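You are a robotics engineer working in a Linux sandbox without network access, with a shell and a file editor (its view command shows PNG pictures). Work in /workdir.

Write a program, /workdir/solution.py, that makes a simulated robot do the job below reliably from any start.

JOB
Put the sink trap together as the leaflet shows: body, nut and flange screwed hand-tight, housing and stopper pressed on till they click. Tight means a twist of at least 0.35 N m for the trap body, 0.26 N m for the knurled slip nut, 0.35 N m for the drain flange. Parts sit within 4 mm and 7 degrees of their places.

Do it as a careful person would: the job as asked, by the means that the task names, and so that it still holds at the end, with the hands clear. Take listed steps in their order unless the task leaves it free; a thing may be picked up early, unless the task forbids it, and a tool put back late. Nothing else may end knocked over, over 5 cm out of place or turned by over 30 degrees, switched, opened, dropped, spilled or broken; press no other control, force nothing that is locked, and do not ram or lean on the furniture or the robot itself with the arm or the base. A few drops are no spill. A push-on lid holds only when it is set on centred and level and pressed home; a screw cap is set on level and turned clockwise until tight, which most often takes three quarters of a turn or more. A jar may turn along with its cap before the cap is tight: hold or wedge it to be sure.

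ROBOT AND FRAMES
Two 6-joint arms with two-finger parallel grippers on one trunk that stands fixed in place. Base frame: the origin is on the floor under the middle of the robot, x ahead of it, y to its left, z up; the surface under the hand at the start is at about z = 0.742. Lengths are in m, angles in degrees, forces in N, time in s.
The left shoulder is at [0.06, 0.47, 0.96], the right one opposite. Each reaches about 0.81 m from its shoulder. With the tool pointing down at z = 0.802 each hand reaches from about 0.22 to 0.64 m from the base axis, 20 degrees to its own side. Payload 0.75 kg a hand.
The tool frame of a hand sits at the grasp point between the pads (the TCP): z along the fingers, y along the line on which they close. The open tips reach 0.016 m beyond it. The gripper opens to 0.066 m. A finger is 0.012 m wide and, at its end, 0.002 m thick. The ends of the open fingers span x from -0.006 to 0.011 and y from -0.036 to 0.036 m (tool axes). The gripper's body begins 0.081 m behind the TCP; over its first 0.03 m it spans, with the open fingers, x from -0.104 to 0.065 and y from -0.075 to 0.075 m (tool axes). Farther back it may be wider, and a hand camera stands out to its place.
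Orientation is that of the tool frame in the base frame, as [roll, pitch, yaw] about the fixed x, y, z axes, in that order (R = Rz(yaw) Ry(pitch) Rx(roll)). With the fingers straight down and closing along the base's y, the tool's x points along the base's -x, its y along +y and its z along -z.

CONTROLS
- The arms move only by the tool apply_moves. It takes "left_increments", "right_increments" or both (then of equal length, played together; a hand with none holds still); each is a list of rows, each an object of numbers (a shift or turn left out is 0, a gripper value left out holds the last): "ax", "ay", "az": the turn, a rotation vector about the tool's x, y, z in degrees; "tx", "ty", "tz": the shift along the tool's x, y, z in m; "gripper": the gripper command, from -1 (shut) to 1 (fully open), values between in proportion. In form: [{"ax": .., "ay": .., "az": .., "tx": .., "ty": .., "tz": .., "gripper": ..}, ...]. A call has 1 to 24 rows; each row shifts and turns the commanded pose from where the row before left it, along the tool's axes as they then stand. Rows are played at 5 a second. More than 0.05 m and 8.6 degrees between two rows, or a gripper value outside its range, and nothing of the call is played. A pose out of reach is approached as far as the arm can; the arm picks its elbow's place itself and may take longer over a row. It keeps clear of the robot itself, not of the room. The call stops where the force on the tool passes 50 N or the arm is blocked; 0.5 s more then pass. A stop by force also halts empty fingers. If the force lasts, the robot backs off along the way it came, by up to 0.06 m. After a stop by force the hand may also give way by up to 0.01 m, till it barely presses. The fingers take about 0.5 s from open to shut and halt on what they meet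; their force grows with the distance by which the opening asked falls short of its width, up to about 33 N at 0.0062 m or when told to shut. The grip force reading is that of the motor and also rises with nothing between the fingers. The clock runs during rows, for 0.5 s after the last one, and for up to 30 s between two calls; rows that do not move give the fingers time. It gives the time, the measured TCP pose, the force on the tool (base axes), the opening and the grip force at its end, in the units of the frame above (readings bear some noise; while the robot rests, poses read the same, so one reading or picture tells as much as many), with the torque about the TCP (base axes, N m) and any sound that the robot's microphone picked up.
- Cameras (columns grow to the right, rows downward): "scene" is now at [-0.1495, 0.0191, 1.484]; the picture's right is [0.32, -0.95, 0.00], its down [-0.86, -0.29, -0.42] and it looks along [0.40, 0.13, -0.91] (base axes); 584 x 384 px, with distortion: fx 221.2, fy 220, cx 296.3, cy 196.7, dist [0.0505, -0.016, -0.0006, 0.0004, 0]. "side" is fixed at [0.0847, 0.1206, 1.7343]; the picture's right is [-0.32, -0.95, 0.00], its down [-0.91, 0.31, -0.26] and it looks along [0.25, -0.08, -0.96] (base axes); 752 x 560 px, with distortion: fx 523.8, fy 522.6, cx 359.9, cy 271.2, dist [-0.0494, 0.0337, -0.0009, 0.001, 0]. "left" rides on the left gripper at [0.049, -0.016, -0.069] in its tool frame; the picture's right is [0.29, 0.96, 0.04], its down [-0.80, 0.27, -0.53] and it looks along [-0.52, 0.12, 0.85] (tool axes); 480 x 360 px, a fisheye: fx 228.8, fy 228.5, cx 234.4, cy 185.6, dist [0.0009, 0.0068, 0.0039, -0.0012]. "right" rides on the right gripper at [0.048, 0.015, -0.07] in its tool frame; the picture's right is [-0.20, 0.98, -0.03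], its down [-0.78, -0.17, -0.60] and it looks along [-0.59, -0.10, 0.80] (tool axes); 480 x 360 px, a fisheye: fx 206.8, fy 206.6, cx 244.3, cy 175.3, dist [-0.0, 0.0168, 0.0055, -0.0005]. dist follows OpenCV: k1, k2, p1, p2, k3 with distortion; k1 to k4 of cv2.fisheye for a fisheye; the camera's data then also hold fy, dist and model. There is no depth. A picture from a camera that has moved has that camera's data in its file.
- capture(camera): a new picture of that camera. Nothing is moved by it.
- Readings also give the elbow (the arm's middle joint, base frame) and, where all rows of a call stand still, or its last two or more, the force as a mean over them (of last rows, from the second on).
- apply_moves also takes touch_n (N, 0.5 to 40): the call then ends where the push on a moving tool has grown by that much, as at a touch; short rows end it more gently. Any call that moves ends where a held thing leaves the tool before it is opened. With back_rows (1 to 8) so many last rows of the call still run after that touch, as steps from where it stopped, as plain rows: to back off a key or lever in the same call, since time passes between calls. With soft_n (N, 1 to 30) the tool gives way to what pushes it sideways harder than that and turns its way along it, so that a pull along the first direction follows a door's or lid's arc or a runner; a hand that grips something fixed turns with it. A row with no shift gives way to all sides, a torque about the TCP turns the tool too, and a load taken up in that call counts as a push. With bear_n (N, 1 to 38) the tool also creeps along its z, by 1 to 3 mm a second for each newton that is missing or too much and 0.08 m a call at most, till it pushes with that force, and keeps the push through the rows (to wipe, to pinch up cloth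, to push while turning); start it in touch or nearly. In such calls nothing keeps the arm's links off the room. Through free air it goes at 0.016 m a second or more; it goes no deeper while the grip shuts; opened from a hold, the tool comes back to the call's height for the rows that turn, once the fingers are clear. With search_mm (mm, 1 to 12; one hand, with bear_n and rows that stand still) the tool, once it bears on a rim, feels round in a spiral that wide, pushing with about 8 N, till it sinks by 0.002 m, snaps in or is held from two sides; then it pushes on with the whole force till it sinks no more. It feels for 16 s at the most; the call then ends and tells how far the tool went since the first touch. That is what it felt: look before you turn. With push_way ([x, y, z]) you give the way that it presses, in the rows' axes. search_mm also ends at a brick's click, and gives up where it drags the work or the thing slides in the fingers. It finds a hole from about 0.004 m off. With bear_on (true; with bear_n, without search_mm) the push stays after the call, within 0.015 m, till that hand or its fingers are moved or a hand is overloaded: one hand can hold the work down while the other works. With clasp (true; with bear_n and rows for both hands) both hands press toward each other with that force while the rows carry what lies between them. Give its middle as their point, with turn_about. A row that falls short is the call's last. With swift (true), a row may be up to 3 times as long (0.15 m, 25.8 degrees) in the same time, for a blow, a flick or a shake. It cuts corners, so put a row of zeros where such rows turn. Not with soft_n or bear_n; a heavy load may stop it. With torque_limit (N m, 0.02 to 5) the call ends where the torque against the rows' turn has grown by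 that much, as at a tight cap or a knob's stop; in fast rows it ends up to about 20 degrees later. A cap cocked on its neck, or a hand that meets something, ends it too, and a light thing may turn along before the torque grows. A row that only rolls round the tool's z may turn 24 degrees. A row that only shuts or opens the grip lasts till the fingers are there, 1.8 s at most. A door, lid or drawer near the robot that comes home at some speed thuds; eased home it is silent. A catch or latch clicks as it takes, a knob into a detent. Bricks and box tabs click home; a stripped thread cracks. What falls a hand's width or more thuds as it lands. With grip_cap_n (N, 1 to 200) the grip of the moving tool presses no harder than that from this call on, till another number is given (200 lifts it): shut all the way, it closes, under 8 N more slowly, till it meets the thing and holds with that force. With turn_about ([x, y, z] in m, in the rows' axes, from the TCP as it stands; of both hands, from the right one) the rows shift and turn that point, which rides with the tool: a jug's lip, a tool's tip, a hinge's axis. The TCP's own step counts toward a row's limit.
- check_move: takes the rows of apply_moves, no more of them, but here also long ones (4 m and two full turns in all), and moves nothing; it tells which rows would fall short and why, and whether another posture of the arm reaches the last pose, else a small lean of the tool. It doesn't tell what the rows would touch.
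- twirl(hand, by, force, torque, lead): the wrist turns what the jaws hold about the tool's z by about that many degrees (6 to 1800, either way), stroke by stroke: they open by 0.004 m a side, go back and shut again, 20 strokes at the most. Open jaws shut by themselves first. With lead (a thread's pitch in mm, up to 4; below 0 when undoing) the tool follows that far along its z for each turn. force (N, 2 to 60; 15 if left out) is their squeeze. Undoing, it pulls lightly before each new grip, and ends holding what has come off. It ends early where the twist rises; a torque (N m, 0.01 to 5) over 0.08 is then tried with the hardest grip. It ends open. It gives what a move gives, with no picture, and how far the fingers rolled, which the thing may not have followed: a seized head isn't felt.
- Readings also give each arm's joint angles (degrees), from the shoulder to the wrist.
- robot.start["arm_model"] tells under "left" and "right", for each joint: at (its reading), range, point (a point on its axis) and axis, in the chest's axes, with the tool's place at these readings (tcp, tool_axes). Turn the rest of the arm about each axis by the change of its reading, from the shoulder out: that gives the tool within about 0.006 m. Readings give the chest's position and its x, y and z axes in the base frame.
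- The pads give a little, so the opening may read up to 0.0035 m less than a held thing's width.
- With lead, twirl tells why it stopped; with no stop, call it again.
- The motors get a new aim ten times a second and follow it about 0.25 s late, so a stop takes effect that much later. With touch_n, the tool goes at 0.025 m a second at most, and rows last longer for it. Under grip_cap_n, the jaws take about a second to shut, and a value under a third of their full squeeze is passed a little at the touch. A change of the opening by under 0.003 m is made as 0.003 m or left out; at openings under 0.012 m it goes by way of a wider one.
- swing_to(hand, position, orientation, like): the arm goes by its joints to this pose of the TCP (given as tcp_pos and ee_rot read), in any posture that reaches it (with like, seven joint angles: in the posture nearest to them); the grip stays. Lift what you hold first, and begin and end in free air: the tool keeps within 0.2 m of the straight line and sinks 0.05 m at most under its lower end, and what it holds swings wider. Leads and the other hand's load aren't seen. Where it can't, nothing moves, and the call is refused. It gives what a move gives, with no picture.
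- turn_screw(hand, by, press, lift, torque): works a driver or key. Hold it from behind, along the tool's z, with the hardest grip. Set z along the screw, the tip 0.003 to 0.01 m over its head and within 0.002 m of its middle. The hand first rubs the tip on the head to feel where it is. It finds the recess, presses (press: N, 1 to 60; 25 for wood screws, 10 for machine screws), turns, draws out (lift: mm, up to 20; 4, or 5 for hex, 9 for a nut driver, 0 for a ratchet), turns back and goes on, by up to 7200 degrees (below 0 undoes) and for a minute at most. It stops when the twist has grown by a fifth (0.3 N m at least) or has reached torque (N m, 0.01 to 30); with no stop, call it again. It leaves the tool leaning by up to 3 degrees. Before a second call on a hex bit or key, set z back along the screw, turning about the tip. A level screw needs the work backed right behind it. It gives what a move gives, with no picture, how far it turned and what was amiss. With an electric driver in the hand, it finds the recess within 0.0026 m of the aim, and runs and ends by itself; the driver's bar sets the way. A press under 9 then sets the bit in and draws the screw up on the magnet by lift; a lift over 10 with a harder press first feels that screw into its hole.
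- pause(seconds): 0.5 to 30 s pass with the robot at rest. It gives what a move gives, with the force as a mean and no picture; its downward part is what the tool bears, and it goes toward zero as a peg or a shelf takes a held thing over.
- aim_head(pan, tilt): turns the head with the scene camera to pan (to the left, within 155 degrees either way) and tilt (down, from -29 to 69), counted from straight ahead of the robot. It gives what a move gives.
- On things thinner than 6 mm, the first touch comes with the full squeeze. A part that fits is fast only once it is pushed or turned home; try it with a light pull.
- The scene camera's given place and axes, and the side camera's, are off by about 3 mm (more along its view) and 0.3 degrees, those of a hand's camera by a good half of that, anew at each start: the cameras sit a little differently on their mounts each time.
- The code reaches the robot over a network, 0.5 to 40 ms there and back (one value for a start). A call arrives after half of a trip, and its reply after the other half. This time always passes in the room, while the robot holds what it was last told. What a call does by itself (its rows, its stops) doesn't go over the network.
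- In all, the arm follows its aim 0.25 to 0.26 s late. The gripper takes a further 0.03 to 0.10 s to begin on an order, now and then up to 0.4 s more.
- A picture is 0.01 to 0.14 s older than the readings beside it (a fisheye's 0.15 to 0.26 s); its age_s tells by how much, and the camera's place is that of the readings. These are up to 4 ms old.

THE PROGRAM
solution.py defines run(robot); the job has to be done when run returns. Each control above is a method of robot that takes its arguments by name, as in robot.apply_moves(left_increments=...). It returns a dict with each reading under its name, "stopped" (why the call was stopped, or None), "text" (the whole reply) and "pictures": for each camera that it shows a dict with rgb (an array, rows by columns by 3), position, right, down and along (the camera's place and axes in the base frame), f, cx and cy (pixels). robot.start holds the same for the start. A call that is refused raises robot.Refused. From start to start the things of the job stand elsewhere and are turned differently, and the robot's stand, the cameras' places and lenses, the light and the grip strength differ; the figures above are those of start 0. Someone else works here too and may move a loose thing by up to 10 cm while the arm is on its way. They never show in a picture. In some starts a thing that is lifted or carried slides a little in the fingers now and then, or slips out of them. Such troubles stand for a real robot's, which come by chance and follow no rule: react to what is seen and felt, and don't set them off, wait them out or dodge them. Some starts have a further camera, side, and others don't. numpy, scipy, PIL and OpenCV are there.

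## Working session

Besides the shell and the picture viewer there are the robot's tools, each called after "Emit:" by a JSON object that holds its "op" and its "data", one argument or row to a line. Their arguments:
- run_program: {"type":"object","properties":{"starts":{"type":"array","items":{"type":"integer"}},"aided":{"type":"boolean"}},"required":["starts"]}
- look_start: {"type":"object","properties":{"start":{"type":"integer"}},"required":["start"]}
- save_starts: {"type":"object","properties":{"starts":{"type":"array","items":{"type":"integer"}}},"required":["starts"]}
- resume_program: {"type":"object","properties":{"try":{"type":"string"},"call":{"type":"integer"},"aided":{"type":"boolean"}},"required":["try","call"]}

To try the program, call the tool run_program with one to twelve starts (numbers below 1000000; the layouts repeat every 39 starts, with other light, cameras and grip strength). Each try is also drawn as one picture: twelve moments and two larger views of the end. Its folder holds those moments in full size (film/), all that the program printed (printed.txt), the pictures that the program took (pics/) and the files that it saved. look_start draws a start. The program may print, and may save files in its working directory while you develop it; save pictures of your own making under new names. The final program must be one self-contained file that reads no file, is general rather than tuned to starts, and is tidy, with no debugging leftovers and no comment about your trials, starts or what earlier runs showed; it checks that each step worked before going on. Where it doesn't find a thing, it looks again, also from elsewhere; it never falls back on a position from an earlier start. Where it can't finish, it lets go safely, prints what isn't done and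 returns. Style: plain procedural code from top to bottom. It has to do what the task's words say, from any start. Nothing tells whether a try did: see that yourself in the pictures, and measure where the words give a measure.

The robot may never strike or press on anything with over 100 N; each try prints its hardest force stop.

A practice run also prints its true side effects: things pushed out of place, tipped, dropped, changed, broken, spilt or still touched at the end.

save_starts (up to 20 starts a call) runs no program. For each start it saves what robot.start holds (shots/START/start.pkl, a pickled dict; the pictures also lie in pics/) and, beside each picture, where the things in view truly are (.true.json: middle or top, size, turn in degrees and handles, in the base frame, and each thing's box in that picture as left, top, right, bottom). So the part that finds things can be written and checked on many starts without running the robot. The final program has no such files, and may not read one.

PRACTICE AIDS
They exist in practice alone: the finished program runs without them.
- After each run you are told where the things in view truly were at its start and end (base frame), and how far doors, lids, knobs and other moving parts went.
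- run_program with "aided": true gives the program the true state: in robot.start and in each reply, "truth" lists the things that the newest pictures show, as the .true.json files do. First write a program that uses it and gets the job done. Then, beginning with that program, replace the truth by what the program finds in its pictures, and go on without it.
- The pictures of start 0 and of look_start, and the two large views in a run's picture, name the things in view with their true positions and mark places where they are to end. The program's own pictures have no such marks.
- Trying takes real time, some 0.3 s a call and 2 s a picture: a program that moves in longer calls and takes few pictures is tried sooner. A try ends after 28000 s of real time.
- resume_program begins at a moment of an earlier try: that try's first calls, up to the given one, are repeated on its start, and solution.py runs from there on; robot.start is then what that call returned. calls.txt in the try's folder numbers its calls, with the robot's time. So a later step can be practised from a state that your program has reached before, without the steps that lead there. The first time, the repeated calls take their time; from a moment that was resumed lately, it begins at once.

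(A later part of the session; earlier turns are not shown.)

```bash
cd /workdir && cat src/30_cam.py src/40_parts.py src/60_moves.py
```

```text
# ---------------------------------------------------------------- cameras

def snap(job, arm):
    """Take a picture with a hand's camera and keep the readings that go with it."""
    lens = job.robot.capture(camera=arm.name)["pictures"][arm.name]
    told = pose(Rotation.from_matrix(np.array([lens["right"], lens["down"], lens["along"]]).T).as_matrix(),
                lens["position"])
    arm.lens = lens
    if arm.mount is None:
        arm.mount = inverse(chain(arm, arm.read)[0]) @ told
    return Record(arm=arm, lens=lens, rgb=np.ascontiguousarray(lens["rgb"], np.uint8), gap=arm.gap,
                  reads={each.name: each.read.copy() for each in job.arms}, smooth=None, clear=None, maps={})


def camera_in_tool(arm):
    return pose(turn(arm.errors[12:]) @ arm.mount[:3, :3], arm.mount[:3, 3] + arm.errors[9:12])


def camera_pose(shot):
    return tool_pose(shot.arm, shot.reads[shot.arm.name]) @ camera_in_tool(shot.arm)


def to_pixels(lens, points):
    """Fisheye projection of points given in the camera's frame."""
    across = np.hypot(points[..., 0], points[..., 1]) + 1e-12
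    angle = np.arctan2(across, points[..., 2])
    bent = angle * np.polyval(np.r_[lens["dist"][3::-1], 1], np.minimum(angle, 1.5) ** 2)
    return points[..., :2] * (bent / across)[..., None] * [lens["f"], lens["fy"]] + [lens["cx"], lens["cy"]]


def to_rays(lens, pixels):
    flat = (np.asarray(pixels, float) - [lens["cx"], lens["cy"]]) / [lens["f"], lens["fy"]]
    bent = angle = length(flat)[..., None]
    for _ in range(8):
        angle = bent / np.polyval(np.r_[lens["dist"][3::-1], 1], np.minimum(angle, 1.5) ** 2)
    return np.concatenate([unit(flat) * np.sin(angle), np.cos(angle)], -1)


def project(shot, points):
    return to_pixels(shot.lens, apply(inverse(camera_pose(shot)), points))


def sample(image, pixels):
    """Image values at an array of pixel positions; zero outside the picture."""
    flat = pixels.reshape(-1, 2).astype(np.float32)
    grid = np.resize(flat, (len(flat) // 1024 + 1, 1024, 2))
    values = cv2.remap(image, grid, None, cv2.INTER_LINEAR)
    return values.reshape((-1,) + image.shape[2:])[:len(flat)].reshape(pixels.shape[:-1] + image.shape[2:])


# ---------------------------------------------------------------- parts

# Each part is a stack of tubes, in mm at the nominal size:
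# inner radius, outer radius, bottom, top, and the bevels of the top's inner and outer edge.
SHAPES = {
    "cup": [(18.8, 27, 1, 40, 0, 0), (18.8, 22.5, 40, 52, 0.7, 0.8)],
    "strainer": [(14, 17.2, 0, 17.5, 0, 0), (0, 2.5, 17.5, 41.5, 0, 0), (0, 6.4, 41.5, 55.3, 0, 0)],
    "gasket": [(23.2, 27, 0, 3, 0, 0)],
    "body": [(16.5, 27, 0, 44, 0, 3.7), (16.5, 20, 44, 56, 0.7, 0.8)],
    "pipe": [(13, 16, 0, 75, 0.6, 0.6)],
    "washer": [(16.7, 19.5, 0, 6, 0, 0)],
    "nut": [(16.4, 24.8, 0, 18, 0, 1.1)],
    "housing": [(16.4, 20, 0, 16, 0, 0), (16.4, 26.7, 16, 33, 0, 0), (16.4, 19.7, 33, 39, 0.7, 0.7)],
    "seal": [(20.5, 27, 0, 7, 0, 0)],
    "flange": [(12.5, 16, 0, 13.5, 0, 0), (12.5, 29, 13.5, 21, 1, 1)],
    "stopper": [(0, 11.8, 0, 17, 0, 0), (0, 24, 17, 24, 0, 0.9)],
}
RINGS = ("gasket", "washer", "seal")
EDGE_STEPS = np.arange(-12, 12.1, 0.5)
# Shares of a part's outline that the pictures must bear out for it to count as found, and as beyond doubt.
FOUND = 0.24
SURE = 0.35


def make_part(name, frame):
    """frame: the middle of the part's underside, in the base frame or, while a hand holds it, in the tool's."""
    return Record(name=name, shape=np.array(SHAPES[name]) * MM, frame=frame, hand=None, heading=0.0, turned=0.0)


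def copy_at(part, frame):
    return Record(name=part.name, shape=part.shape, frame=frame, hand=None)


def carrier_of(part, shot=None):
    return np.eye(4) if part.hand is None else tool_pose(part.hand, shot and shot.reads[part.hand.name])


def place_of(part, shot=None):
    return carrier_of(part, shot) @ part.frame


def top_of(job, part):
    return apply(place_of(part), part.shape[-1, 3] * job.scale * UP)


def middle_of(job, part):
    return apply(place_of(part), part.shape[-1, 3] * job.scale / 2 * UP)


def heights(job, part):
    """How low and how high a part reaches, however it lies."""
    frame = place_of(part)
    along, across = part.shape[:, 2:4] * frame[2, 2], part.shape[:, 1:2] * length(frame[:2, 2])
    return frame[2, 3] + job.scale * np.array([(along - across).min(), (along + across).max()])


def behind(tubes, points, eye):
    """Which of the points the tubes hide from the eye; all in the tubes' frame."""
    solids = np.vstack([tubes[:, :4] - tubes[:, 5:] * [0, 0, 0, 1], tubes[:, :4] + tubes[:, [4, 5, 5, 5]] * [1, -1, 0, 0]])
    inner, outer, low, high = (solids + np.array([1, -1, 1, -1]) * 0.15 * MM).T[:, :, None]
    way = eye - points + 1e-9
    ends = np.sort(np.clip([(low - points[:, 2]) / way[:, 2], (high - points[:, 2]) / way[:, 2]], 0, 1), 0)
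    closest = np.clip(-(points * way)[:, :2].sum(1) / (way ** 2)[:, :2].sum(1), *ends)
    radius = length(points[:, :2] + np.array([*ends, closest])[..., None] * way[:, :2])
    return np.any((ends[1] > ends[0]) & (radius[2] < outer) & (radius.max(0) > inner), 0)


def rims(part):
    """Radius and height of the circular edges that show on a part, at the nominal size."""
    if part.name in RINGS:
        return np.array([(r, z) for r in part.shape[0, :2] for z in (0.5 * MM, part.shape[0, 3] - 0.4 * MM)])
    found = set()
    for inner, _, _, high, bevel, _ in part.shape[part.shape[:, 0] > 0][-1:]:
        found |= {(inner + bevel, high), (inner, high - bevel)}
    for _, outer, low, high, _, bevel in part.shape:
        found |= {(outer, low), (outer, high - bevel), (outer - bevel, high)}
    return np.array(sorted(found))


def outline(job, part, eye, spacing):
    """Points on the rims and flanks that the eye sees, and the way the outline runs there."""
    tubes, points, ways = part.shape * job.scale, [], []
    for radius, z in rims(part) * job.scale:
        angle = np.linspace(0, 2 * np.pi, int(2 * np.pi * radius / spacing), endpoint=False)
        points.append(np.c_[radius * np.cos(angle), radius * np.sin(angle), z + 0 * angle])
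        ways.append(np.c_[-np.sin(angle), np.cos(angle), 0 * angle])
    for _, outer, low, high, _, bevel in tubes[tubes[:, 1] < 0.7 * length(eye[:2])]:
        z = np.arange(low + spacing / 2, high - bevel, spacing)[:, None]
        for side in (-1, 1):
            points.append(outer * heading(np.arctan2(eye[1], eye[0]) + side * np.arccos(outer / length(eye[:2])))
                          + z * UP)
            ways.append(UP + 0 * z)
    points, ways = np.vstack(points), np.vstack(ways)
    seen = ~behind(tubes, points, eye)
    return points[seen], ways[seen]


def contrast(shot):
    """The picture, smoothed a little, on a scale on which its grain is about the same everywhere."""
    if shot.smooth is None:
        shot.smooth = cv2.GaussianBlur(np.sqrt(shot.rgb.astype(np.float32) + 20), (0, 0), 0.7)
    return shot.smooth


def edge_map(shot, blur):
    """Which way the picture's edges run, as the cosine and sine of twice the angle; strong ones count no more."""
    if blur not in shot.maps:
        x, y = (cv2.Scharr(contrast(shot), cv2.CV_32F, k, 1 - k, scale=1 / 32) for k in (1, 0))
        power = (x * x + y * y).sum(2)
        level = 0.5 * power + cv2.GaussianBlur(power, (0, 0), 1.5) + 0.1
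        field = np.dstack([(y * y - x * x).sum(2), -2 * (x * y).sum(2)]) * (clear_view(shot) / level)[..., None]
        shot.maps[blur] = cv2.GaussianBlur(field, (0, 0), blur)
    return shot.maps[blur]


def in_sight(job, shot, part, others, spacing):
    """The part's outline in the base frame, without what the fingers and other parts hide."""
    frame, eye = place_of(part, shot), camera_pose(shot)[:3, 3]
    points, ways = outline(job, part, apply(inverse(frame), eye), spacing)
    points = apply(frame, points)
    seen = sample(clear_view(shot), project(shot, points)) > 0
    for other in others:
        into = inverse(place_of(other, shot))
        apart = angle_between(-apply(into, eye), into[:3, :3] @ (frame[:3, 3] - eye))
        if other is not part and apart * length(apply(into, eye)) < 0.11:
            seen &= ~behind(other.shape * job.scale, apply(into, points), apply(into, eye))
    return points[seen], ways[seen] @ frame[:3, :3].T


def edges_near(job, shot, part, others=(), spacing=2 * MM):
    """Follow a part's outline through a picture. Gives its points, how the picture's outline shifts
    crosswise when they move, and where and how strong the edges are that lie beside each."""
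    points, ways = in_sight(job, shot, part, others, spacing)
    nudged = project(shot, points[:, None] + 0.1 * MM * np.eye(4, 3, -1))
    pixels, slope = nudged[:, 0], (nudged[:, 1:] - nudged[:, :1]) / (0.1 * MM)
    along = np.einsum("ni,nij->nj", ways, slope)
    across = unit(along)[:, ::-1] * [1, -1]
    grid = pixels[:, None] + across[:, None] * EDGE_STEPS[:, None]
    profile = sum(sample(contrast(shot), grid + k * spacing * along[:, None]) for k in (-0.33, 0, 0.33)) / 3
    step = length(profile[:, 2:] - profile[:, :-2])
    before, at, after = step[:, :-2], step[:, 1:-1], step[:, 2:]
    peak = (at > before) & (at >= after) & (sample(clear_view(shot), grid[:, 2:-2]) > 0)
    return Record(points=points, pixels=pixels, slope=np.einsum("nij,nj->ni", slope, across),
                  offset=EDGE_STEPS[2:-2] + peak * 0.25 * (after - before) / (abs(2 * at - before - after) + 1e-9),
                  strength=peak * at ** 2 / (at ** 2 + 0.6 ** 2), span=np.minimum(length(along) * spacing, 4))


def likeness(edges, blur):
    """For each outline point: how well edges within blur pixels bear it out, and their mean offset."""
    weight = edges.strength * np.exp(-0.5 * (edges.offset / blur) ** 2)
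    total = weight.sum(1)
    return np.minimum(total, 1), (weight * edges.offset).sum(1) / (total + 1e-9)


def try_shifts(job, shots, parts, others, shifts, blur=0.7, spacing=4 * MM):
    """How well the parts' outlines would lie on the pictures' edges after each of the shifts."""
    total, count = np.zeros(len(shifts)), 1
    for shot in shots:
        for part in parts:
            points, ways = in_sight(job, shot, part, others, spacing)
            along = unit(project(shot, points + 0.1 * MM * ways) - project(shot, points))
            wanted = np.c_[along[:, 0] ** 2 - along[:, 1] ** 2, 2 * along.prod(1)]
            carried = (place_of(part, shot) @ inverse(place_of(part, shots[0])))[:3, :3]
            found = sample(edge_map(shot, blur), project(shot, points + (shifts @ carried.T)[:, None]))
            total, count = total + np.einsum("nki,ki->n", found, wanted), count + len(points)
    return total / count


def lattice(reach, step):
    """Shifts in even steps, up to a reach along x, y and z."""
    axes = [np.arange(-int(r / step), int(r / step) + 1) * step for r in reach]
    return np.stack(np.meshgrid(*axes, indexing="ij"), -1).reshape(-1, 3)


def move_parts(parts, move, shot=None):
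    for part in parts:
        part.frame = inverse(carrier_of(part, shot)) @ move @ place_of(part, shot)


def rough_fit(job, shots, parts, others, wide, high):
    shifts = lattice((wide, wide, high), 1.2 * MM)
    move_parts(parts, pose(np.eye(3), shifts[try_shifts(job, shots, parts, others, shifts).argmax()]), shots[0])


def fit_parts(job, shots, parts, others=(), doubt=3 * MM, tilt=2 * DEG, size=1e-5, lift=9 * MM):
    """Shift and tilt parts that hang together until their outlines lie on the pictures' edges.
    Returns the share of the outline that is borne out."""
    start = place_of(parts[0], shots[0])
    spread = np.r_[3 * doubt, 3 * doubt, lift, tilt, tilt, size, np.full(3 * len(shots), 0.3 * MM)]
    total, score = np.zeros(len(spread)), 0.0
    for reach in np.geomspace(doubt, 0.15 * MM, 14):
        normal, pull, borne, whole = np.diag(spread ** -2), -total / spread ** 2, 0, 1e-9
        frame = place_of(parts[0], shots[0])
        centre = apply(frame, parts[0].shape[-1, 3] * job.scale * UP)
        for k, shot in enumerate(shots):
            carried = place_of(parts[0], shot) @ inverse(frame)
            for part in parts:
                edges = edges_near(job, shot, part, [*parts, *others])
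                slope = edges.slope @ carried[:3, :3]
                lever = apply(inverse(carried), edges.points) - centre
                rows = np.zeros((len(slope), len(spread)))
                rows[:, :6] = np.c_[slope, np.cross(lever, slope) @ start[:3, :2], (lever * slope).sum(1)]
                rows[:, 6 + 3 * k:9 + 3 * k] = slope * (part.hand is not shot.arm)
                edges.offset = edges.offset - (rows[:, 6:] @ total[6:])[:, None]
                blur = np.clip(reach * length(slope), 0.6, 5)
                weight, offset = likeness(edges, blur[:, None])
                borne, whole = borne + weight @ edges.span, whole + edges.span.sum()
                weight = 0.05 * weight * edges.span / blur ** 2
                normal += (rows.T * weight) @ rows
                pull += rows.T @ (weight * offset)
        change = np.linalg.solve(normal, pull) * 1.3
        total += change
        job.scale *= 1 + change[5]
        move_parts(parts, shifted(swung(np.eye(4), turn(start[:3, :2] @ change[3:5]), centre),
                                  change[:3] + change[5] * (frame[:3, 3] - centre)), shots[0])
        score = borne / whole
    return score


# ---------------------------------------------------------------- moving clear of things

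TIP = np.array([4 * MM, 0, 16 * MM])
HAND_BOXES = np.array([[(-36, -76, -112), (31, 76, -75)], [(-112, -22, -136), (-36, 22, -96)],
                       [(36, -29, -92), (64, 29, -64)], [(-42, -42, -230), (42, 42, -112)]]) * MM


def hand_points(gap):
    """Points that fill the fingers, and points that fill the rest of the hand, in the tool's frame."""
    fingers = [hull[:4] * k + hull[4:] * (1 - k) for hull in finger_hulls(gap) for k in np.linspace(0, 1, 5)]
    fingers += [(level[:2] + level[2:]) / 2 for level in fingers]
    boxes = [np.stack(np.meshgrid(*[np.linspace(a, b, int((b - a) / 0.022) + 2) for a, b in box.T]), -1)
             for box in HAND_BOXES]
    return np.vstack(fingers), np.vstack([box.reshape(-1, 3) for box in boxes])


def bulk(job, part):
    """Radius, bottom and top of cylinders that hold a part, whichever way the body's outlet points."""
    outlet = [(48 * MM, 13 * MM, 43 * MM)] * (part.name == "body")
    return np.array([*part.shape[:, 1:4], *outlet]) * job.scale


def load_points(job, arm):
    """Points round the held part, in the tool's frame."""
    if not arm.holds:
        return np.zeros((0, 3))
    ring = np.array([heading(angle) for angle in np.arange(12) * 30 * DEG])
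    return apply(arm.holds.frame, np.vstack([radius * ring + z * UP for radius, *ends in bulk(job, arm.holds) for z in ends]))


def distance_to(job, part, points):
    local = apply(inverse(place_of(part)), points)
    radius, low, high = bulk(job, part).T[:, :, None]
    gaps = np.stack([length(local[:, :2]) - radius, np.maximum(low - local[:, 2], local[:, 2] - high)], -1)
    return (length(np.maximum(gaps, 0)) + np.minimum(gaps.max(2), 0)).min()


def clearance(job, arm, tool, gap, skip=(), load=None):
    """Room between a hand at this pose and everything round it. The fingers may reach down to the board,
    unless the hand is on its way, when the points of its load are given."""
    fingers, body = hand_points(gap)
    points = apply(tool, np.vstack([fingers, body] + ([] if load is None else [load])))
    lowest = points[len(fingers) * (load is None):, 2].min()
    room = [lowest - job.board - 8 * MM, job.scenery.query(points)[0].min() - 15 * MM]
    return min(room + [distance_to(job, part, points) for part in job.parts.values()
                       if part.hand is None and part.name not in skip])


def nearest_posture(arm, tool, near):
    """Joint angles for a pose, drawn in toward the shoulder if it is out of reach."""
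    inward = unit((arm.shoulder - tool[:3, 3]) * [1, 1, 0])
    for draw in np.arange(0, 0.2, 0.004):
        q = solve(arm, shifted(tool, inward * draw), near)
        if q is not None:
            return q
    raise RuntimeError("a pose is out of the %s arm's reach" % arm.name)


def eased(arm, first, last, step):
    """Joint angles from first to last, gently at both ends."""
    one, two = chain(arm, first)[0], chain(arm, last)[0]
    count = int(max(length(two[:3, 3] - one[:3, 3]) / step, abs(last - first).max() / (6 * DEG))) + 1
    return [first + (last - first) * (1 - np.cos(np.pi * k / count)) / 2 for k in range(1, count + 1)]


def travel(job, arm, goal):
    """Go to a tool pose: up, across at the lowest height that clears everything, and down.
    Rows can't take the wrist through its straight posture, so there the arm swings by its joints."""
    first = true_angles(arm)
    last = nearest_posture(arm, goal, None)
    ends = [chain(arm, q)[0] for q in (first, last)]
    load = load_points(job, arm)
    for height in job.board + np.arange(0.04, 0.38, 0.03):
        rise, over = [nearest_posture(arm, shifted(tool, UP * max(height - tool[2, 3], 0)), q)
                      for tool, q in zip(ends, (first, last))]
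        if all(clearance(job, arm, chain(arm, q)[0], arm.gap, load=load) > 10 * MM
               for q in [rise] + eased(arm, rise, over, 20 * MM)):
            break
    path = []
    for one, two in ((first, rise), (rise, over), (over, last)):
        if one[4] * two[4] > 0 and min(abs(one[4]), abs(two[4])) > 10 * DEG:
            path += eased(arm, one, two, 20 * MM)
        elif abs(two - one).max() > DEG:
            if path:
                follow(job, arm, path, free=False)
            swing(job, arm, two)
            path = []
    follow(job, arm, path or [last])


def pressing(arm, q, force):
    """Further motor aim with which the fingertips press straight down."""
    return -jacobian(arm, q, apply(chain(arm, q)[0], TIP * UP))[2] * force / STIFFNESS


def work_point(arm):
    """The underside of the part in the hand, or else the fingertips, in the tool's frame."""
    return arm.holds.frame[:3, 3] if arm.holds else TIP


def miss_of(arm, goal):
    return apply(tool_pose(arm), work_point(arm)) - apply(goal, work_point(arm))


def feed(job, arm, goal, most=4.0, way=-UP):
    """Go on straight to a pose in short steps, shortest at both ends, where touches are expected.
    Stops once the hand presses with the given force; returns the distance that is left."""
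    miss = miss_of(arm, goal)
    first, left, lag, free, push = -miss @ way, -miss @ way, 0.0, -arm.force @ way, 0.0
    while left > 0.8 * MM and (lag < 2 * MM or push < most) and push < most + 5 and lag < 20 * MM:
        step = np.clip(0.4 * min(left, first - left) * (lag < 1.5 * MM and push < 2), 2 * MM, 6 * MM)
        step = min(step, max(left, 1.2 * MM))
        creep(job, arm, apply(tool_pose(arm), work_point(arm)), step * way, -0.6 * (miss + left * way))
        miss = miss_of(arm, goal)
        gone, left, push = left + miss @ way, -miss @ way, -arm.force @ way - free
        lag = max(lag + step - gone, 0) * (0.5 if gone > 0.5 * step else 1)
        free += 0.4 * push * (lag < 1 * MM)
        trace(job, arm, "down", step, miss, lag / MM)
    return left


def straight(job, arm, goal, free=False):
    """Go straight to a pose with the same orientation, gently at first."""
    shift = tool_pose(arm)[:3, 3] - goal[:3, 3]
    shares = 1 - np.linspace(0, 1, int(length(shift) / (7 * MM)) + 3)[1:] ** 1.5
    follow(job, arm, [nearest_posture(arm, shifted(goal, shift * share), true_angles(arm)) for share in shares], free)


def rise(job, arm, height):
    straight(job, arm, shifted(tool_pose(arm), height * UP))


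def run_up(arm, goal):
    """Where a descent to a pose begins: above it and a little aside, so that shoulder and elbow are already
    turning their way when the hand gets there."""
    _, axes, points = chain(arm, nearest_posture(arm, goal, None))
    swings = np.cross(axes[1:3], points[3] - points[1:3])
    return 18 * MM * UP + 0.7 * DEG * np.sign(UP @ np.linalg.pinv(swings)) @ swings


def line_up(job, arm, goal, slack=1 * MM):
    """Come down to a pose in free air; go up and come again if the hand ends beside it."""
    offset, start = np.zeros(3), run_up(arm, goal)
    for _ in range(3):
        if length(miss_of(arm, goal) - start) > 5 * MM:
            straight(job, arm, shifted(goal, start + offset))
        straight(job, arm, shifted(goal, 0.45 * start + offset), free=True)
        feed(job, arm, goal)
        if length(miss_of(arm, goal)[:2]) < slack:
            return
        offset = offset - miss_of(arm, goal) * [1, 1, 0]


def leaning(yaw, lean):
    """Orientation of a hand whose fingers point down and, by the lean, toward the heading yaw."""
    return about(2, yaw) @ about(1, -lean) @ FINGERS_DOWN


def park(job, arm):
    if abs(true_angles(arm) - PARKED).max() > 5 * DEG:
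        travel(job, arm, chain(arm, PARKED)[0])


def other_arm(job, arm):
    return job.arms[arm is job.arms[0]]
```

```bash
cd /workdir && cat src/70_look.py src/75_grasp.py
```

```text
# ---------------------------------------------------------------- close looks

def outward(arm, point):
    return np.arctan2(*(point - arm.shoulder)[1::-1])


def viewpoints(job, arm, parts):
    """Two tool poses, well apart, from which the hand's camera sees much of the parts' outlines."""
    target, options = top_of(job, parts[0]), []
    tool, load = tool_pose(arm), load_points(job, arm)
    shot = Record(arm=arm, lens=arm.lens, gap=arm.gap, clear=None, reads={a.name: a.read for a in job.arms})
    for lean in (0, 15, 30, 40, 50):
        yaw = outward(arm, target)
        rotation = leaning(yaw, lean * DEG)
        lowest = (np.vstack([hand_points(arm.gap)[0], load]) @ rotation[2]).min()
        for back in (-50, -25, 0, 25, 50):
            for aside in (-60, -30, 30, 60):
                place = target + about(2, yaw) @ [-back * MM, aside * MM, 16 * MM - lowest]
                q = solve(arm, pose(rotation, place))
                if q is None or q[4] < 20 * DEG:
                    continue
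                if clearance(job, arm, pose(rotation, place), arm.gap, load=load) < 10 * MM:
                    continue
                shot.reads[arm.name] = q - joint_errors(arm, q) @ arm.errors[:9]
                eye = camera_pose(shot)[:3, 3]
                seen = sum(len(in_sight(job, shot, part, job.parts.values(), 6 * MM)[0]) for part in parts)
                options.append((seen / length(eye - target), unit(eye - target), pose(rotation, place)))
    pairs = [(one, two) for k, one in enumerate(options) for two in options[:k]]
    if not pairs:
        raise RuntimeError("the %s hand can't get a view of the %s" % (arm.name, parts[0].name))
    best = max(pairs, key=lambda p: p[0][0] * p[1][0] * min(length(p[0][1] - p[1][1]), 0.6))
    return sorted((option[2] for option in best), key=lambda view: length(view[:3, 3] - tool[:3, 3]))


def two_views(job, arm, parts):
    shots = []
    for view in viewpoints(job, arm, parts):
        travel(job, arm, view)
        shots.append(snap(job, arm))
    return shots


def refit(job, shots, parts, wide=0.0, tilt=0.01 * DEG, high=0.2 * MM):
    """Bring parts that hang together into line with the pictures; wide and high: how far off they may be."""
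    others, before = list(job.parts.values()), place_of(parts[0], shots[0])
    if wide:
        rough_fit(job, shots, parts, others, wide, high)
    score = fit_parts(job, shots, parts, others, doubt=1.2 * MM + 10 * MM * tilt, tilt=tilt, lift=high)
    trace_fit(job, shots, parts, before, score)
    return score


def see_load(job, arm, shots):
    """See how the held part sits in the fingers, in which it may have slid; returns the fit's score."""
    part, before = arm.holds, arm.holds.frame
    firm, frame = refit(job, shots, [part], tilt=(3 if part.name in RINGS else 0.7) * DEG, high=0.7 * MM), part.frame
    part.frame = before
    slid = refit(job, shots, [part], wide=7 * MM, tilt=7 * DEG, high=7 * MM)
    if slid < firm + 0.05:
        part.frame = frame
    return max(firm, slid)


def check_load(job, arm, shots):
    if see_load(job, arm, shots) < FOUND or not grips(job, arm, arm.holds):
        raise RuntimeError("the %s doesn't show in the fingers" % arm.holds.name)


def on_axis(job, height):
    """A point on the trap's axis, at a height in mm of the nominal size."""
    return job.parts["cup"].frame[:3, 3] + height * MM * job.scale * UP


def height_of(job, point):
    return (point[2] - job.parts["cup"].frame[2, 3]) / MM / job.scale


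def upper_parts(job):
    """The firm parts at the top of the trap as far as it is built, the topmost first."""
    parts = [job.parts[name] for name in job.built if name not in RINGS + ("strainer",)]
    parts.sort(key=lambda part: -top_of(job, part)[2])
    return [part for part in parts if top_of(job, part)[2] > top_of(job, parts[0])[2] - 50 * MM]


def centre_trap(job, point):
    for name in job.built:
        job.parts[name].frame = pose(np.eye(3), [point[0], point[1], job.parts[name].frame[2, 3]])


def check_trap(job, shots, part, high=0.2 * MM):
    """Find the trap's axis where it passes through one of its parts."""
    parts = upper_parts(job)
    if refit(job, shots, parts, wide=9 * MM) < SURE:
        refit(job, shots, parts, wide=36 * MM)
    centre_trap(job, parts[0].frame[:3, 3])
    score = refit(job, shots, [part], high=high)
    centre_trap(job, part.frame[:3, 3])
    if score < FOUND:
        raise RuntimeError("the %s doesn't show where it was" % part.name)


def outlet_heading(job, shots):
    """Which way the trap body's outlet points."""
    body, angles = job.parts["body"], np.arange(72) * 5 * DEG
    outlet = Record(name="outlet", shape=np.array([(11.5, 13, 20, 48, 0, 0)]) * MM)
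    frames = [body.frame @ pose(about(2, angle) @ about(1, np.pi / 2), 30 * MM * job.scale * UP) for angle in angles]
    return angles[np.argmax([try_shifts(job, shots, [copy_at(outlet, frame)], [body], np.zeros((1, 3)), 1.0, 2 * MM)
                             for frame in frames])]


# ---------------------------------------------------------------- taking parts

# Height of the fingertips above the underside of a part that is carried, in mm at the nominal size.
GRIP_AT = dict(cup=22, strainer=43, gasket=0, body=45.5, pipe=55, washer=1.5, nut=3, housing=19, seal=2,
               flange=13, stopper=16)


def grip_width(job, part, level=None):
    """How wide a part is between fingers whose tips are at a level."""
    if part.name in RINGS:
        return (part.shape[0, 1] - part.shape[0, 0]) * job.scale
    return 2 * job.scale * part.shape[part.shape[:, 3] > (level or GRIP_AT[part.name]) * MM, 1].max()


def grip_opening(job, part, level=None):
    return min(grip_width(job, part, level) + 14 * MM, OPEN)


def grip_pose(job, arm, part, frame, yaw, lean):
    """Tool pose that takes a part, lying at this frame, round its middle or, if a ring, by its wall.
    The lean counts from the part's axis."""
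    rotation = turn_onto(UP, frame[:3, 2]) @ leaning(yaw, lean)
    point = apply(frame, (GRIP_AT[part.name] * MM * job.scale + 4 * MM * np.sin(lean)) * UP)
    if part.name in RINGS:
        point = point - np.sign(arm.mount[1, 3]) * rotation[:, 1] * part.shape[0, :2].mean() * job.scale
        return pose(rotation, point - rotation @ (TIP + [3 * MM * np.sin(lean), 0, 0]))
    deeper = np.interp(lean / DEG, (45, 80), (0, 7)) * MM
    return pose(rotation, point - rotation @ (TIP + [8 * MM * np.sin(lean) - 1 * MM - deeper, 0, -deeper]))


def strain_of(arm, tool):
    """How awkward a pose is for the arm: near the end of its reach, or with the forearm twisted."""
    q = solve(arm, tool)
    if q is None or q[4] < 10 * DEG:
        return np.inf
    spare = arm.upper + arm.fore - length(chain(arm, q)[2][3] - arm.shoulder)
    return (0.025 / spare) ** 2 + q[3] ** 2 + 0.03 * q[5] ** 2 + (0.3 / q[4]) ** 2


def easiest(job, arm, poses, gap, skip):
    """The cost and the number of the pose that the arm takes most easily and with most room."""
    best = (np.inf, 0)
    strains = [max(strain_of(arm, tool), strain_of(arm, shifted(tool, 30 * MM * UP))) for tool in poses]
    for k in np.argsort(strains):
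        if strains[k] >= best[0]:
            break
        room = min(clearance(job, arm, shifted(poses[k], z * UP), gap, skip) for z in (0, 30 * MM))
        if room > 2 * MM:
            best = min(best, (strains[k] + (12 * MM / room) ** 2, k))
    return best


def best_grasp(job, part, start, target, leans=(0, 10, 20, 30, 40, 50)):
    """Choose the arm, the hand's lean and its headings for taking a part at one frame and setting it at another."""
    options, yaws, gap = [], np.arange(24) * 15 * DEG, grip_opening(job, part)
    for arm in job.arms:
        for lean in np.array(leans) * DEG:
            (take, one), (put, two) = (
                easiest(job, arm, [grip_pose(job, arm, part, frame, yaw, lean) for yaw in yaws], gap, skip)
                for frame, skip in ((start, [part.name]), (target, [part.name] + job.built)))
            options.append(Record(cost=take + 1.5 * put + 2 * lean ** 2, arm=arm, lean=lean, yaw=yaws[one],
                                  then=yaws[two], target=target))
    return min(options, key=lambda option: option.cost)


def grips(job, arm, part, level=None):
    width = grip_width(job, part, level)
    return max(width - 4.5 * MM, 0.4 * MM) < arm.gap < width + 2.5 * MM


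def shut_on(job, arm, part, level=None):
    set_fingers(job, arm, 0)
    trace(job, arm, "shut", grip_width(job, part, level))
    if not grips(job, arm, part, level):
        raise RuntimeError("the fingers didn't shut on the %s" % part.name)


def take(job, part, grasp):
    """Look at a part from just above, pick it up and see how it sits in the fingers."""
    if np.isinf(grasp.cost):
        raise RuntimeError("no hand can take the %s to its place" % part.name)
    arm = grasp.arm
    trace(job, arm, "===== take " + part.name + " " + arm.name, grasp.lean / DEG, grasp.yaw / DEG, grasp.then / DEG, grasp.cost)
    park(job, other_arm(job, arm))
    goal = grip_pose(job, arm, part, part.frame, grasp.yaw, grasp.lean)
    above = (heights(job, part)[1] - apply(goal, TIP)[2] + 2 * MM + 6 * MM * abs(goal[2, 0])) * UP
    set_fingers(job, arm, max(grip_opening(job, part), 40 * MM))
    travel(job, arm, shifted(goal, above + run_up(arm, goal)))
    if refit(job, [snap(job, arm)], [part], wide=8 * MM) < FOUND:
        raise RuntimeError("the %s doesn't show where it was" % part.name)
    goal = grip_pose(job, arm, part, part.frame, grasp.yaw, grasp.lean)
    set_fingers(job, arm, grip_opening(job, part))
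    line_up(job, arm, shifted(goal, above), 2 * MM)
    if feed(job, arm, goal) > 4 * MM:
        raise RuntimeError("the fingers didn't get round the %s" % part.name)
    shut_on(job, arm, part)
    arm.came_from = Record(target=part.frame, then=grasp.yaw)
    part.frame, part.hand, arm.holds = inverse(tool_pose(arm)) @ part.frame, arm, part
    rise(job, arm, 25 * MM)
    check_load(job, arm, [snap(job, arm)])


def let_go(job, arm):
    part = arm.holds
    part.frame, part.hand, arm.holds = place_of(part), None, None
    set_fingers(job, arm, 13 * MM if part.name in RINGS else grip_opening(job, part))


def carry_pose(arm, target, yaw):
    """Tool pose that brings the held part to a target frame, with the hand toward a heading."""
    frame, rotation = arm.holds.frame, leaning(yaw, 0)
    rotation = turn_onto(UP, target[:3, 2]) @ turn_onto(rotation @ frame[:3, 2], UP) @ rotation
    return pose(rotation, target[:3, 3] - rotation @ frame[:3, 3])


def set_down(job, arm, plan):
    """Lower the held part to the plan's target until it is felt to rest, and let it go."""
    part, goal = arm.holds, carry_pose(arm, plan.target, plan.then)
    travel(job, arm, shifted(goal, 8 * MM * UP + run_up(arm, goal)))
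    see_load(job, arm, [snap(job, arm)])
    goal = carry_pose(arm, plan.target, plan.then)
    line_up(job, arm, shifted(goal, 6 * MM * UP), 5 * MM)
    feed(job, arm, shifted(goal, -10 * MM * UP), 2)
    let_go(job, arm)
    part.frame = pose(plan.target[:3, :3], [*part.frame[:2, 3], plan.target[2, 3]])
    rise(job, arm, heights(job, part)[1] - apply(tool_pose(arm), TIP)[2] + 20 * MM)


def board_places(job, part):
    """Free places on the board, and a cost for those with little room or near the outermost parts."""
    places = job.board_outline.mean(0) + lattice((0.2, 0.3, 0), 5 * MM)
    inside = np.array([cv2.pointPolygonTest(np.float32(job.board_outline[:, :2]), p[:2], True) for p in places])
    taken = job.rails + [middle_of(job, other) for other in job.parts.values() if other is not part]
    room = np.min([length((places - spot)[:, :2]) for spot in taken], 0)
    good = (inside > 0) & (room > 62 * MM)
    return places[good], (6 * MM / (inside[good] + 2 * MM)) ** 2 + (30 * MM / (room[good] - 58 * MM)) ** 2


def move_cup(job):
    """Stand the cup where one hand can work on the trap from straight above and the other reaches it too."""
    cup = job.parts["cup"]
    places, cost = board_places(job, cup)
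    reach = np.array([length((places - arm.shoulder)[:, :2]) for arm in job.arms])
    for span, limit, ease in zip(np.sort(reach, 0), (0.555, 0.75), (0.025, 0.08)):
        cost += (ease / np.maximum(limit - span, 1e-4)) ** 2
    best = cost.argmin()
    job.worker = job.arms[reach[:, best].argmin()]
    grasp = best_grasp(job, cup, cup.frame, pose(np.eye(3), places[best]))
    take(job, cup, grasp)
    set_down(job, grasp.arm, grasp)
    job.built = ["cup"]


def plan_turn_over(job, part):
    """A move that stands a fallen part up or, where no hand can, lays it so that one can next time."""
    places, cost = board_places(job, part)
    cost += (length(places - middle_of(job, part)) / 0.2) ** 2 + ((places[:, 0] - 0.36) / 0.06) ** 2
    if job.built:
        cost += (0.15 / length((places - on_axis(job, 0))[:, :2])) ** 4
    upright, *others = [shifted(frame, places[cost.argmin()]) for frame in resting_frames(job, part)]
    direct = best_grasp(job, part, part.frame, upright)
    if direct.cost < 15:
        return direct
    options = [(direct.cost, direct)]
    for frame in [frame for frame in others if frame[2, 2] > -0.3][::2]:
        first = best_grasp(job, part, part.frame, frame, (60, 90, 120, 135))
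        options.append((first.cost + best_grasp(job, part, frame, upright, (30, 50)).cost, first))
    return min(options, key=lambda option: option[0])[1]


def stand_up(job, part):
    for _ in range(4):
        if angle_between(part.frame[:3, 2], UP) < 25 * DEG:
            return
        grasp = plan_turn_over(job, part)
        take(job, part, grasp)
        set_down(job, grasp.arm, grasp)
        look_again(job, part)
    raise RuntimeError("the %s can't be stood up" % part.name)
```

```bash
cd /workdir && cat dev/harness.py dev/logger.py dev/off.py dev/looks.py dev/mont.py dev/ed.py build.sh py.sh; cat tmp/r1.py tmp/r2.py
```

```text
LONG={'cup':'trap cup','strainer':'hair strainer','gasket':'black gasket','body':'trap body','pipe':'inlet pipe','washer':'blue slip washer','nut':'knurled slip nut','housing':'brass drain housing','seal':'red basin seal','flange':'drain flange','stopper':'pop-up stopper'}
SCALES=[.93,.948,1.056,.948,.927,.962,.945,.929,1.079,1.023,1.041,.931,.931,1.021,.948,1.072,1.079,1.021,.946,.999,1.033,.967,1.04,1.019,1.072,.931]
def true_part(truth,name,s):
    t=truth[LONG[name]]; c=np.array(t['centre'],float); y=(t['yaw']+90)*DEG
    if name=='body': c=c-10.2*MM*s*heading(y)
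    c[2]-=SHAPES[name][-1][3]*MM*s/2
    return make_part(name,pose(about(2,y),c))
def tilt_of(F): return angle_between(F[:3,2],UP)/DEG
np.set_printoptions(precision=2,suppress=True,linewidth=220,sign=' ',floatmode='fixed')
import pickle,copy,time
def checkpoint(job):
    r=job.robot; sh=getattr(job,'shots',None); job.robot=None; job.shots=None
    pickle.dump(job,open('state_%d.pkl'%r.n,'wb')); job.robot=r; job.shots=sh; print('checkpoint',r.n)
def restore(robot,run,n):
    job=pickle.load(open('/workdir/runs/%s/state_%d.pkl'%(run,n),'rb')); job.robot=Logged(robot); job.robot.n=n; job.heard=''
    for p in job.parts.values(): p.shape=np.array(SHAPES[p.name])*MM
    return job
def near_views(shots,p,n=8):
    c=p.frame[:3,3]+UP*p.shape[-1,3]
    v=[s for s in shots if sample(clear_view(s),project(s,c[None]))[0]>0]
    return sorted(v,key=lambda s:length(camera_pose(s)[:3,3]-c))[:n]
def parts_from_truth(job,shots,truth):
    job.scale=truth['inlet pipe']['size'][2]/.075
    off=np.zeros(3)
    for it in range(3):
        job.parts={}; d=[]
        for n in SHAPES:
            p=true_part(truth,n,job.scale); c=p.frame[:3,3].copy(); p.frame[:3,3]+=off
            fit_parts(job,near_views(shots,p),[p],doubt=(5,3,2)[it]*MM,tilt=(8 if truth[LONG[n]].get('tilt',0)>3 else .1)*DEG,size=.01 if it==1 and n in('seal','gasket') else 1e-5); job.parts[n]=p; d.append(p.frame[:3,3]-c)
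        off=np.median(d,0)
    job.off=off; job.board=job.parts['seal'].frame[2,3]-7.5*MM
def setup(robot):
    robot=Logged(robot); s=robot.start
    job=Record(robot=robot,heard='',arms=[make_arm(s,h) for h in('left','right')]); take_readings(job,s)
    for a in job.arms: swing(job,a,PARKED)
    shots=[x for a in job.arms for x in survey(job,a)]
    cal=calibrate(job,shots); parts_from_truth(job,shots,robot.truth); map_surroundings(job,cal.points); job.built=[]; print('scale',job.scale,'off',job.off/MM)
    checkpoint(job); return job
def state(job,arm,tag=''):
    T=tool_pose(arm); r=job.reply
    snd=[l for l in r['text'].split('\n') if 'ound' in l or 'click' in l or 'hear' in l]
    print(job.robot.n,tag,'tip',(apply(T,TIP)-[0,0,job.board])/MM,'gap %.1f gf %.1f'%(arm.gap/MM,r[arm.name+'_gripper_force']),'F',arm.force,'M',arm.moment,'dq',(arm.aim-arm.read)/DEG,r['stopped'] or '',*snd)
VERBOSE=[True]
def trace(job,arm,tag,*v):
    r=job.reply; snd=[l for l in r['text'].split('\n') if 'ound' in l or 'click' in l or 'hear' in l]
    if tag=='down': tag='  down want %.1f miss %s push %.1f'%(v[0]/MM,v[1]/MM,v[2])
    elif tag=='shut': tag='shut w %.1f'%(v[0]/MM)
    else: tag=tag+' '+' '.join(str(np.round(x,2)) for x in v)
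    print(job.robot.n,tag,'| z %.1f'%((apply(tool_pose(arm),TIP)[2]-job.board)/MM/job.scale),'gap %.1f'%(arm.gap/MM),'F',arm.force,'Mz %.2f'%arm.moment[2],r['stopped'] or '',*snd,file=LOG(),flush=True)
_log=[]
def LOG():
    if not _log: _log.append(open('trace.txt','w'))
    return _log[0]
def say(*a): print(*a,file=LOG(),flush=True)
def trace_fit(job,shots,parts,b,sc):
    a=place_of(parts[0],shots[0])
    say(job.robot.n,'fit',parts[0].name,'x%d'%len(parts),'held' if parts[0].hand else '','score %.2f'%sc,'moved',(a[:3,3]-b[:3,3])/MM,'tilt',a[:2,2]/DEG,'z %.1f'%((a[2,3]-job.board)/MM/job.scale),truth_note(job,parts[0],a))
    job.robot.note('look',errors=[x.errors for x in job.arms],scale=job.scale,fit=[p.name for p in parts],parts={p.name:(p.frame,p.hand and p.hand.name) for p in job.parts.values()},label=parts[0].name+' %.2f'%sc,count=len(shots))
def tell(job,*names):
    T=job.robot.truth; c=true_part(T,'cup',job.scale).frame[:3,3]
    for n in names:
        if LONG[n] in T: t=T[LONG[n]]; say('  true',n,(true_part(T,n,job.scale).frame[:3,3]-(c if n!='cup' else 0))/MM/(job.scale if n!='cup' else 1),'yaw',t['yaw'],'tilt',t.get('tilt'),'@',t['n'])
def truth_note(job,p,a):
    t=job.robot.truth.get(LONG[p.name])
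    if not t or t['n']<job.robot.n-1 or not hasattr(job,'off'): return ''
    c=true_part(job.robot.truth,p.name,job.scale).frame[:3,3]+UP*p.shape[-1,3]*job.scale/2
    return '| err %s ttilt %s yaw %s'%((apply(place_of(p),UP*p.shape[-1,3]*job.scale/2)-c-job.off)/MM,t.get('tilt'),t['yaw'])
def trace_found(job,t):
    say('  found',t.name,'%.2f'%t.merit,t.frame[:3,3]/MM-[0,0,job.board/MM],'tilt %.0f'%tilt_of(t.frame))
def trace_trouble(job,e):
    import traceback
    print('   at call',job.robot.n); say(job.robot.n,'TROUBLE',e,[f.name for f in traceback.extract_tb(e.__traceback__)][1:])
    if job.robot.truth and hasattr(job,'scale'): job.robot.capture(camera='scene'); tell(job,*SHAPES)
def trace_done(job,part):
    print(part.name,'done at %.0f s'%job.reply['t'],end=' ')
    if job.robot.truth: tell(job,*job.built[-2:])
    checkpoint(job)
_run,_find=run,find_everything
def find_everything(job):
    _find(job); T=job.robot.truth
    if T:
        d=np.array([middle_of(job,p)-(T[LONG[n]]['centre'] if n!='body' else middle_of(job,true_part(T,n,job.scale))) for n,p in job.parts.items()]); job.off=np.median(d,0)
        print('off',job.off/MM,'worst %.1f'%(length(d-job.off).max()/MM),end=' ')
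    print('scale %.3f'%job.scale,end=' '); checkpoint(job)
def run(robot): _run(Logged(robot))
import pickle, time, numpy as np
class Logged:
    """Development proxy: appends every call and reply (without pixels) to log.pkl."""
    def __init__(self, robot):
        self._r=robot; self.start=robot.start; self.Refused=robot.Refused; self.n=0
        self._f=open('log.pkl','wb'); self.truth={}
        self._put('start',{},robot.start)
    def _put(self,name,k,r):
        for t in r.get('truth') or []: self.truth[t['name']]=dict(t,n=self.n)
        r=dict(r); r['pictures']={c:{a:b for a,b in p.items() if a!='rgb'} for c,p in r.get('pictures',{}).items()}
        pickle.dump((self.n,name,k,r),self._f); self._f.flush()
    def note(self,tag,**k):
        pickle.dump((self.n,'note:'+tag,k,{}),self._f); self._f.flush()
    def __getattr__(self,name):
        def call(**k):
            self.n+=1
            try: r=getattr(self._r,name)(**k)
            except self.Refused as e:
                self._put(name,k,{'refused':str(e)}); raise
            self._put(name,k,r); return r
        return call
def read(d):
    out=[]
    with open(d+'/log.pkl','rb') as f:
        while True:
            try: out.append(pickle.load(f))
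            except EOFError: return out
"""Offline helpers: load a run's log and pictures as the program had them."""
import sys,glob,pickle,json,time
sys.path.insert(0,'/workdir/dev')
from harn import *
from logger import read
from mont import mont
np.set_printoptions(precision=2,suppress=True,linewidth=220,sign=' ',floatmode='fixed')
def rundir(k):
    if isinstance(k,str) and "_" in k: return "/workdir/runs/%03d_start%s"%(int(k.split("_")[0]),k.split("_")[1])
    return glob.glob(f'/workdir/runs/{int(k):03d}_*')[0]
def load(k,job=None,limit=10**9):
    d=rundir(k); L=read(d); s=L[0][3]
    files=sorted((f for f in glob.glob(d+'/pics/*.png') if '/000_' not in f),key=lambda f:int(f.split('/')[-1].split('_')[0]))
    ncap=sum(x[1]=='capture' for x in L); files=files[len(files)-ncap:]
    if job is None: job=Record(arms=[make_arm(s,h) for h in('left','right')],truth={})
    shots=[];i=0; job.notes=[]; job.heard=''
    for n,name,kw,r in L:
        if name.startswith('note:'): job.notes.append((n,name[5:],kw,len(shots)))
        for t in r.get('truth') or []: job.truth.setdefault(t['name'],t)
        if 'left_tcp_pos' in r: take_readings(job,r)
        if name=='capture':
            c=kw['camera']; f=files[i]; i+=1; assert f.endswith(c+'.png')
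            if c not in('left','right'): continue
            if len(shots)>=limit: break
            r['pictures'][c]['rgb']=cv2.imread(f)[...,::-1]
            job.robot=Record(capture=lambda camera:r)
            sh=snap(job,job.arms[c=='right']); sh.n=n; sh.file=f; sh.truth={t['name']:t for t in r.get('truth') or []}; shots.append(sh)
    return job,shots
def crop(shot,c,half=.04,px=400,up=UP):
    """Pinhole view centred on point c; returns the picture and a projector."""
    C=camera_pose(shot); e=C[:3,3]; z=unit(c-e); x=unit(np.cross(z,up)); y=np.cross(z,x); d=length(c-e)
    g=(np.arange(px)-(px-1)/2)*2*half/px; a,b=np.meshgrid(g,g)
    uv=project(shot,c+a[...,None]*x+b[...,None]*y).astype('f4')
    im=cv2.remap(np.ascontiguousarray(shot.rgb[...,::-1]),uv,None,cv2.INTER_CUBIC)
    def pr(P):
        v=P-e; return np.stack([v@x,v@y],-1)/(v@z)[...,None]*d*px/2/half+(px-1)/2
    return im,pr
def loadcal(k):
    job,shots=load(k,limit=28); e,reads,r=pickle.load(open(f'/workdir/tmp/cal_{k}.pkl','rb'))
    for a,x in zip(job.arms,e): a.errors=x
    for s,x in zip(shots,reads): s.reads[s.arm.name]=x
    job.cal=r; job.scale=SCALES[int(k.split('_')[1])]
    return job,shots
def overlay(job,shot,parts,half=.04,px=300,others=(),c=None):
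    F=place_of(parts[0],shot); c=apply(F,UP*parts[0].shape[-1,3]*job.scale*.6) if c is None else c
    im,pr=crop(shot,c,half,px,up=np.array([.01,0,1]))
    for p in parts:
        e=edges_near(job,shot,p,[*parts,*others]); w,_=likeness(e,.6)
        for u,k in zip(pr(e.points),w): cv2.circle(im,np.round(u*16).astype(int).tolist(),14,(0,255,0) if k>.3 else (255,0,255),-1,cv2.LINE_AA,4)
    return im
def views(shots,p,n=8):
    c=p.frame[:3,3]+UP*p.shape[-1,3]
    v=[s for s in shots if sample(clear_view(s),project(s,c[None]))[0]>0]
    return sorted(v,key=lambda s:length(camera_pose(s)[:3,3]-c))[:n]
"""looks.py RUN [first last]: overlay of every noted fit"""
from off import *
def replay(k):
    d=rundir(k); L=read(d); st=glob.glob(d+'/state_*.pkl') or glob.glob('/workdir/runs/*_'+d.split('_')[-1]+'/state_*.pkl')
    job=pickle.load(open(st[0],'rb')); job.truth={}
    job,shots=load(k,job)
    for n,tag,kw,i in job.notes:
        if tag!='look': continue
        for a,e in zip(job.arms,kw['errors']): a.errors=e
        job.scale=kw['scale']
        for nm,(F,h) in kw['parts'].items():
            job.parts[nm]=p=make_part(nm,F); p.hand=h and job.arms[h=='right']
        for k in range(kw.get('count',2 if kw['label'] in('target','held') else 1),0,-1): yield job,shots[i-k],kw,n
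if __name__=='__main__':
    a,b=(int(sys.argv[2]),int(sys.argv[3])) if len(sys.argv)>2 else (0,1e9); ims=[];lab=[]
    for job,sh,kw,n in replay(sys.argv[1]):
        if a<=n<=b: ims.append(overlay(job,sh,[job.parts[x] for x in kw['fit']],.055,320,list(job.parts.values()))); lab.append('%d %s'%(n,kw['label']))
    mont(ims,'/workdir/tmp/m.png',5,1,lab)
import sys,cv2,numpy as np,glob,os
def mont(files,out,cols=4,scale=1.0,labels=None):
    ims=[cv2.imread(f) if isinstance(f,str) else f.copy() for f in files]
    h=max(i.shape[0] for i in ims);w=max(i.shape[1] for i in ims)
    rows=(len(ims)+cols-1)//cols; M=np.zeros((rows*h,cols*w,3),np.uint8)
    for k,i in enumerate(ims):
        t=labels[k] if labels else os.path.basename(files[k]) if isinstance(files[k],str) else ''
        cv2.putText(i,t,(3,14),0,.5,(0,255,255),1)
        M[k//cols*h:k//cols*h+i.shape[0],k%cols*w:k%cols*w+i.shape[1]]=i
    if scale!=1: M=cv2.resize(M,None,fx=scale,fy=scale,interpolation=cv2.INTER_AREA if scale<1 else cv2.INTER_CUBIC)
    cv2.imwrite(out,M)
if __name__=='__main__':
    mont(sys.argv[3:],'tmp/m.png',int(sys.argv[1]),float(sys.argv[2]))
def sub(f,a,b):
    f='/workdir/'+f; s=open(f).read(); assert s.count(a)==1,(f,a,s.count(a)); open(f,'w').write(s.replace(a,b))
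def between(f,a,z,b):
    f='/workdir/'+f; s=open(f).read(); i=s.index(a); j=s.index(z,i) if z else len(s); open(f,'w').write(s[:i]+b+s[j:])
#!/bin/bash
# build.sh            -> final solution.py ; build.sh test.py -> solution.py with logger and a test's run()
cd /workdir
cat src/*.py > dev/lib.py; (echo "from lib import *"; cat dev/harness.py) > dev/harn.py
if [ -z "$1" ]; then cp dev/lib.py solution.py; else cat dev/lib.py dev/logger.py dev/harness.py "$@" > solution.py; fi
python3 -m py_compile solution.py
#!/bin/bash
PYTHONPATH=/workdir/dev:$PYTHONPATH python3 "$@"
from off import *
job=pickle.load(open('/workdir/runs/035_start3/state_88.pkl','rb')); job.truth={}
job,shots=load('35_3',job,limit=90); ims=[];lab=[]
for s in shots:
    if 205<s.n<370 or 598<s.n<645:
        t=s.truth.get('black gasket'); c=np.array([.4,.066,.786] if s.n<400 else [.435,.086,.786])+job.off
        if sample(clear_view(s),project(s,c[None]))[0]>0 or s.n<400:
            ims.append(crop(s,c,.045,260)[0]); lab.append('%d %s'%(s.n,t and (t['centre'][2],t.get('tilt'),t['yaw'])))
mont(ims[:30],'/workdir/tmp/m.png',6,1,lab[:30])
from off import *
for k in ('33_5','33_10','33_1','32_2','32_5','32_10','35_3'):
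    last=None; out=[]
    for n,name,kw,r in read(rundir(k)):
        T={t['name']:t for t in r.get('truth') or []}
        if 'black gasket' in T and 'trap cup' in T:
            g,c=T['black gasket'],T['trap cup']
            if length(np.subtract(g['centre'],c['centre'])[:2])<.01:
                v=(round((g['centre'][2]-c['centre'][2])*1000),g.get('tilt'),int((g['yaw']-c['yaw'])%360))
                if v!=last: out.append('%d:%s'%(n,v)); last=v
    print(k,*out[:22])
print(g)
```

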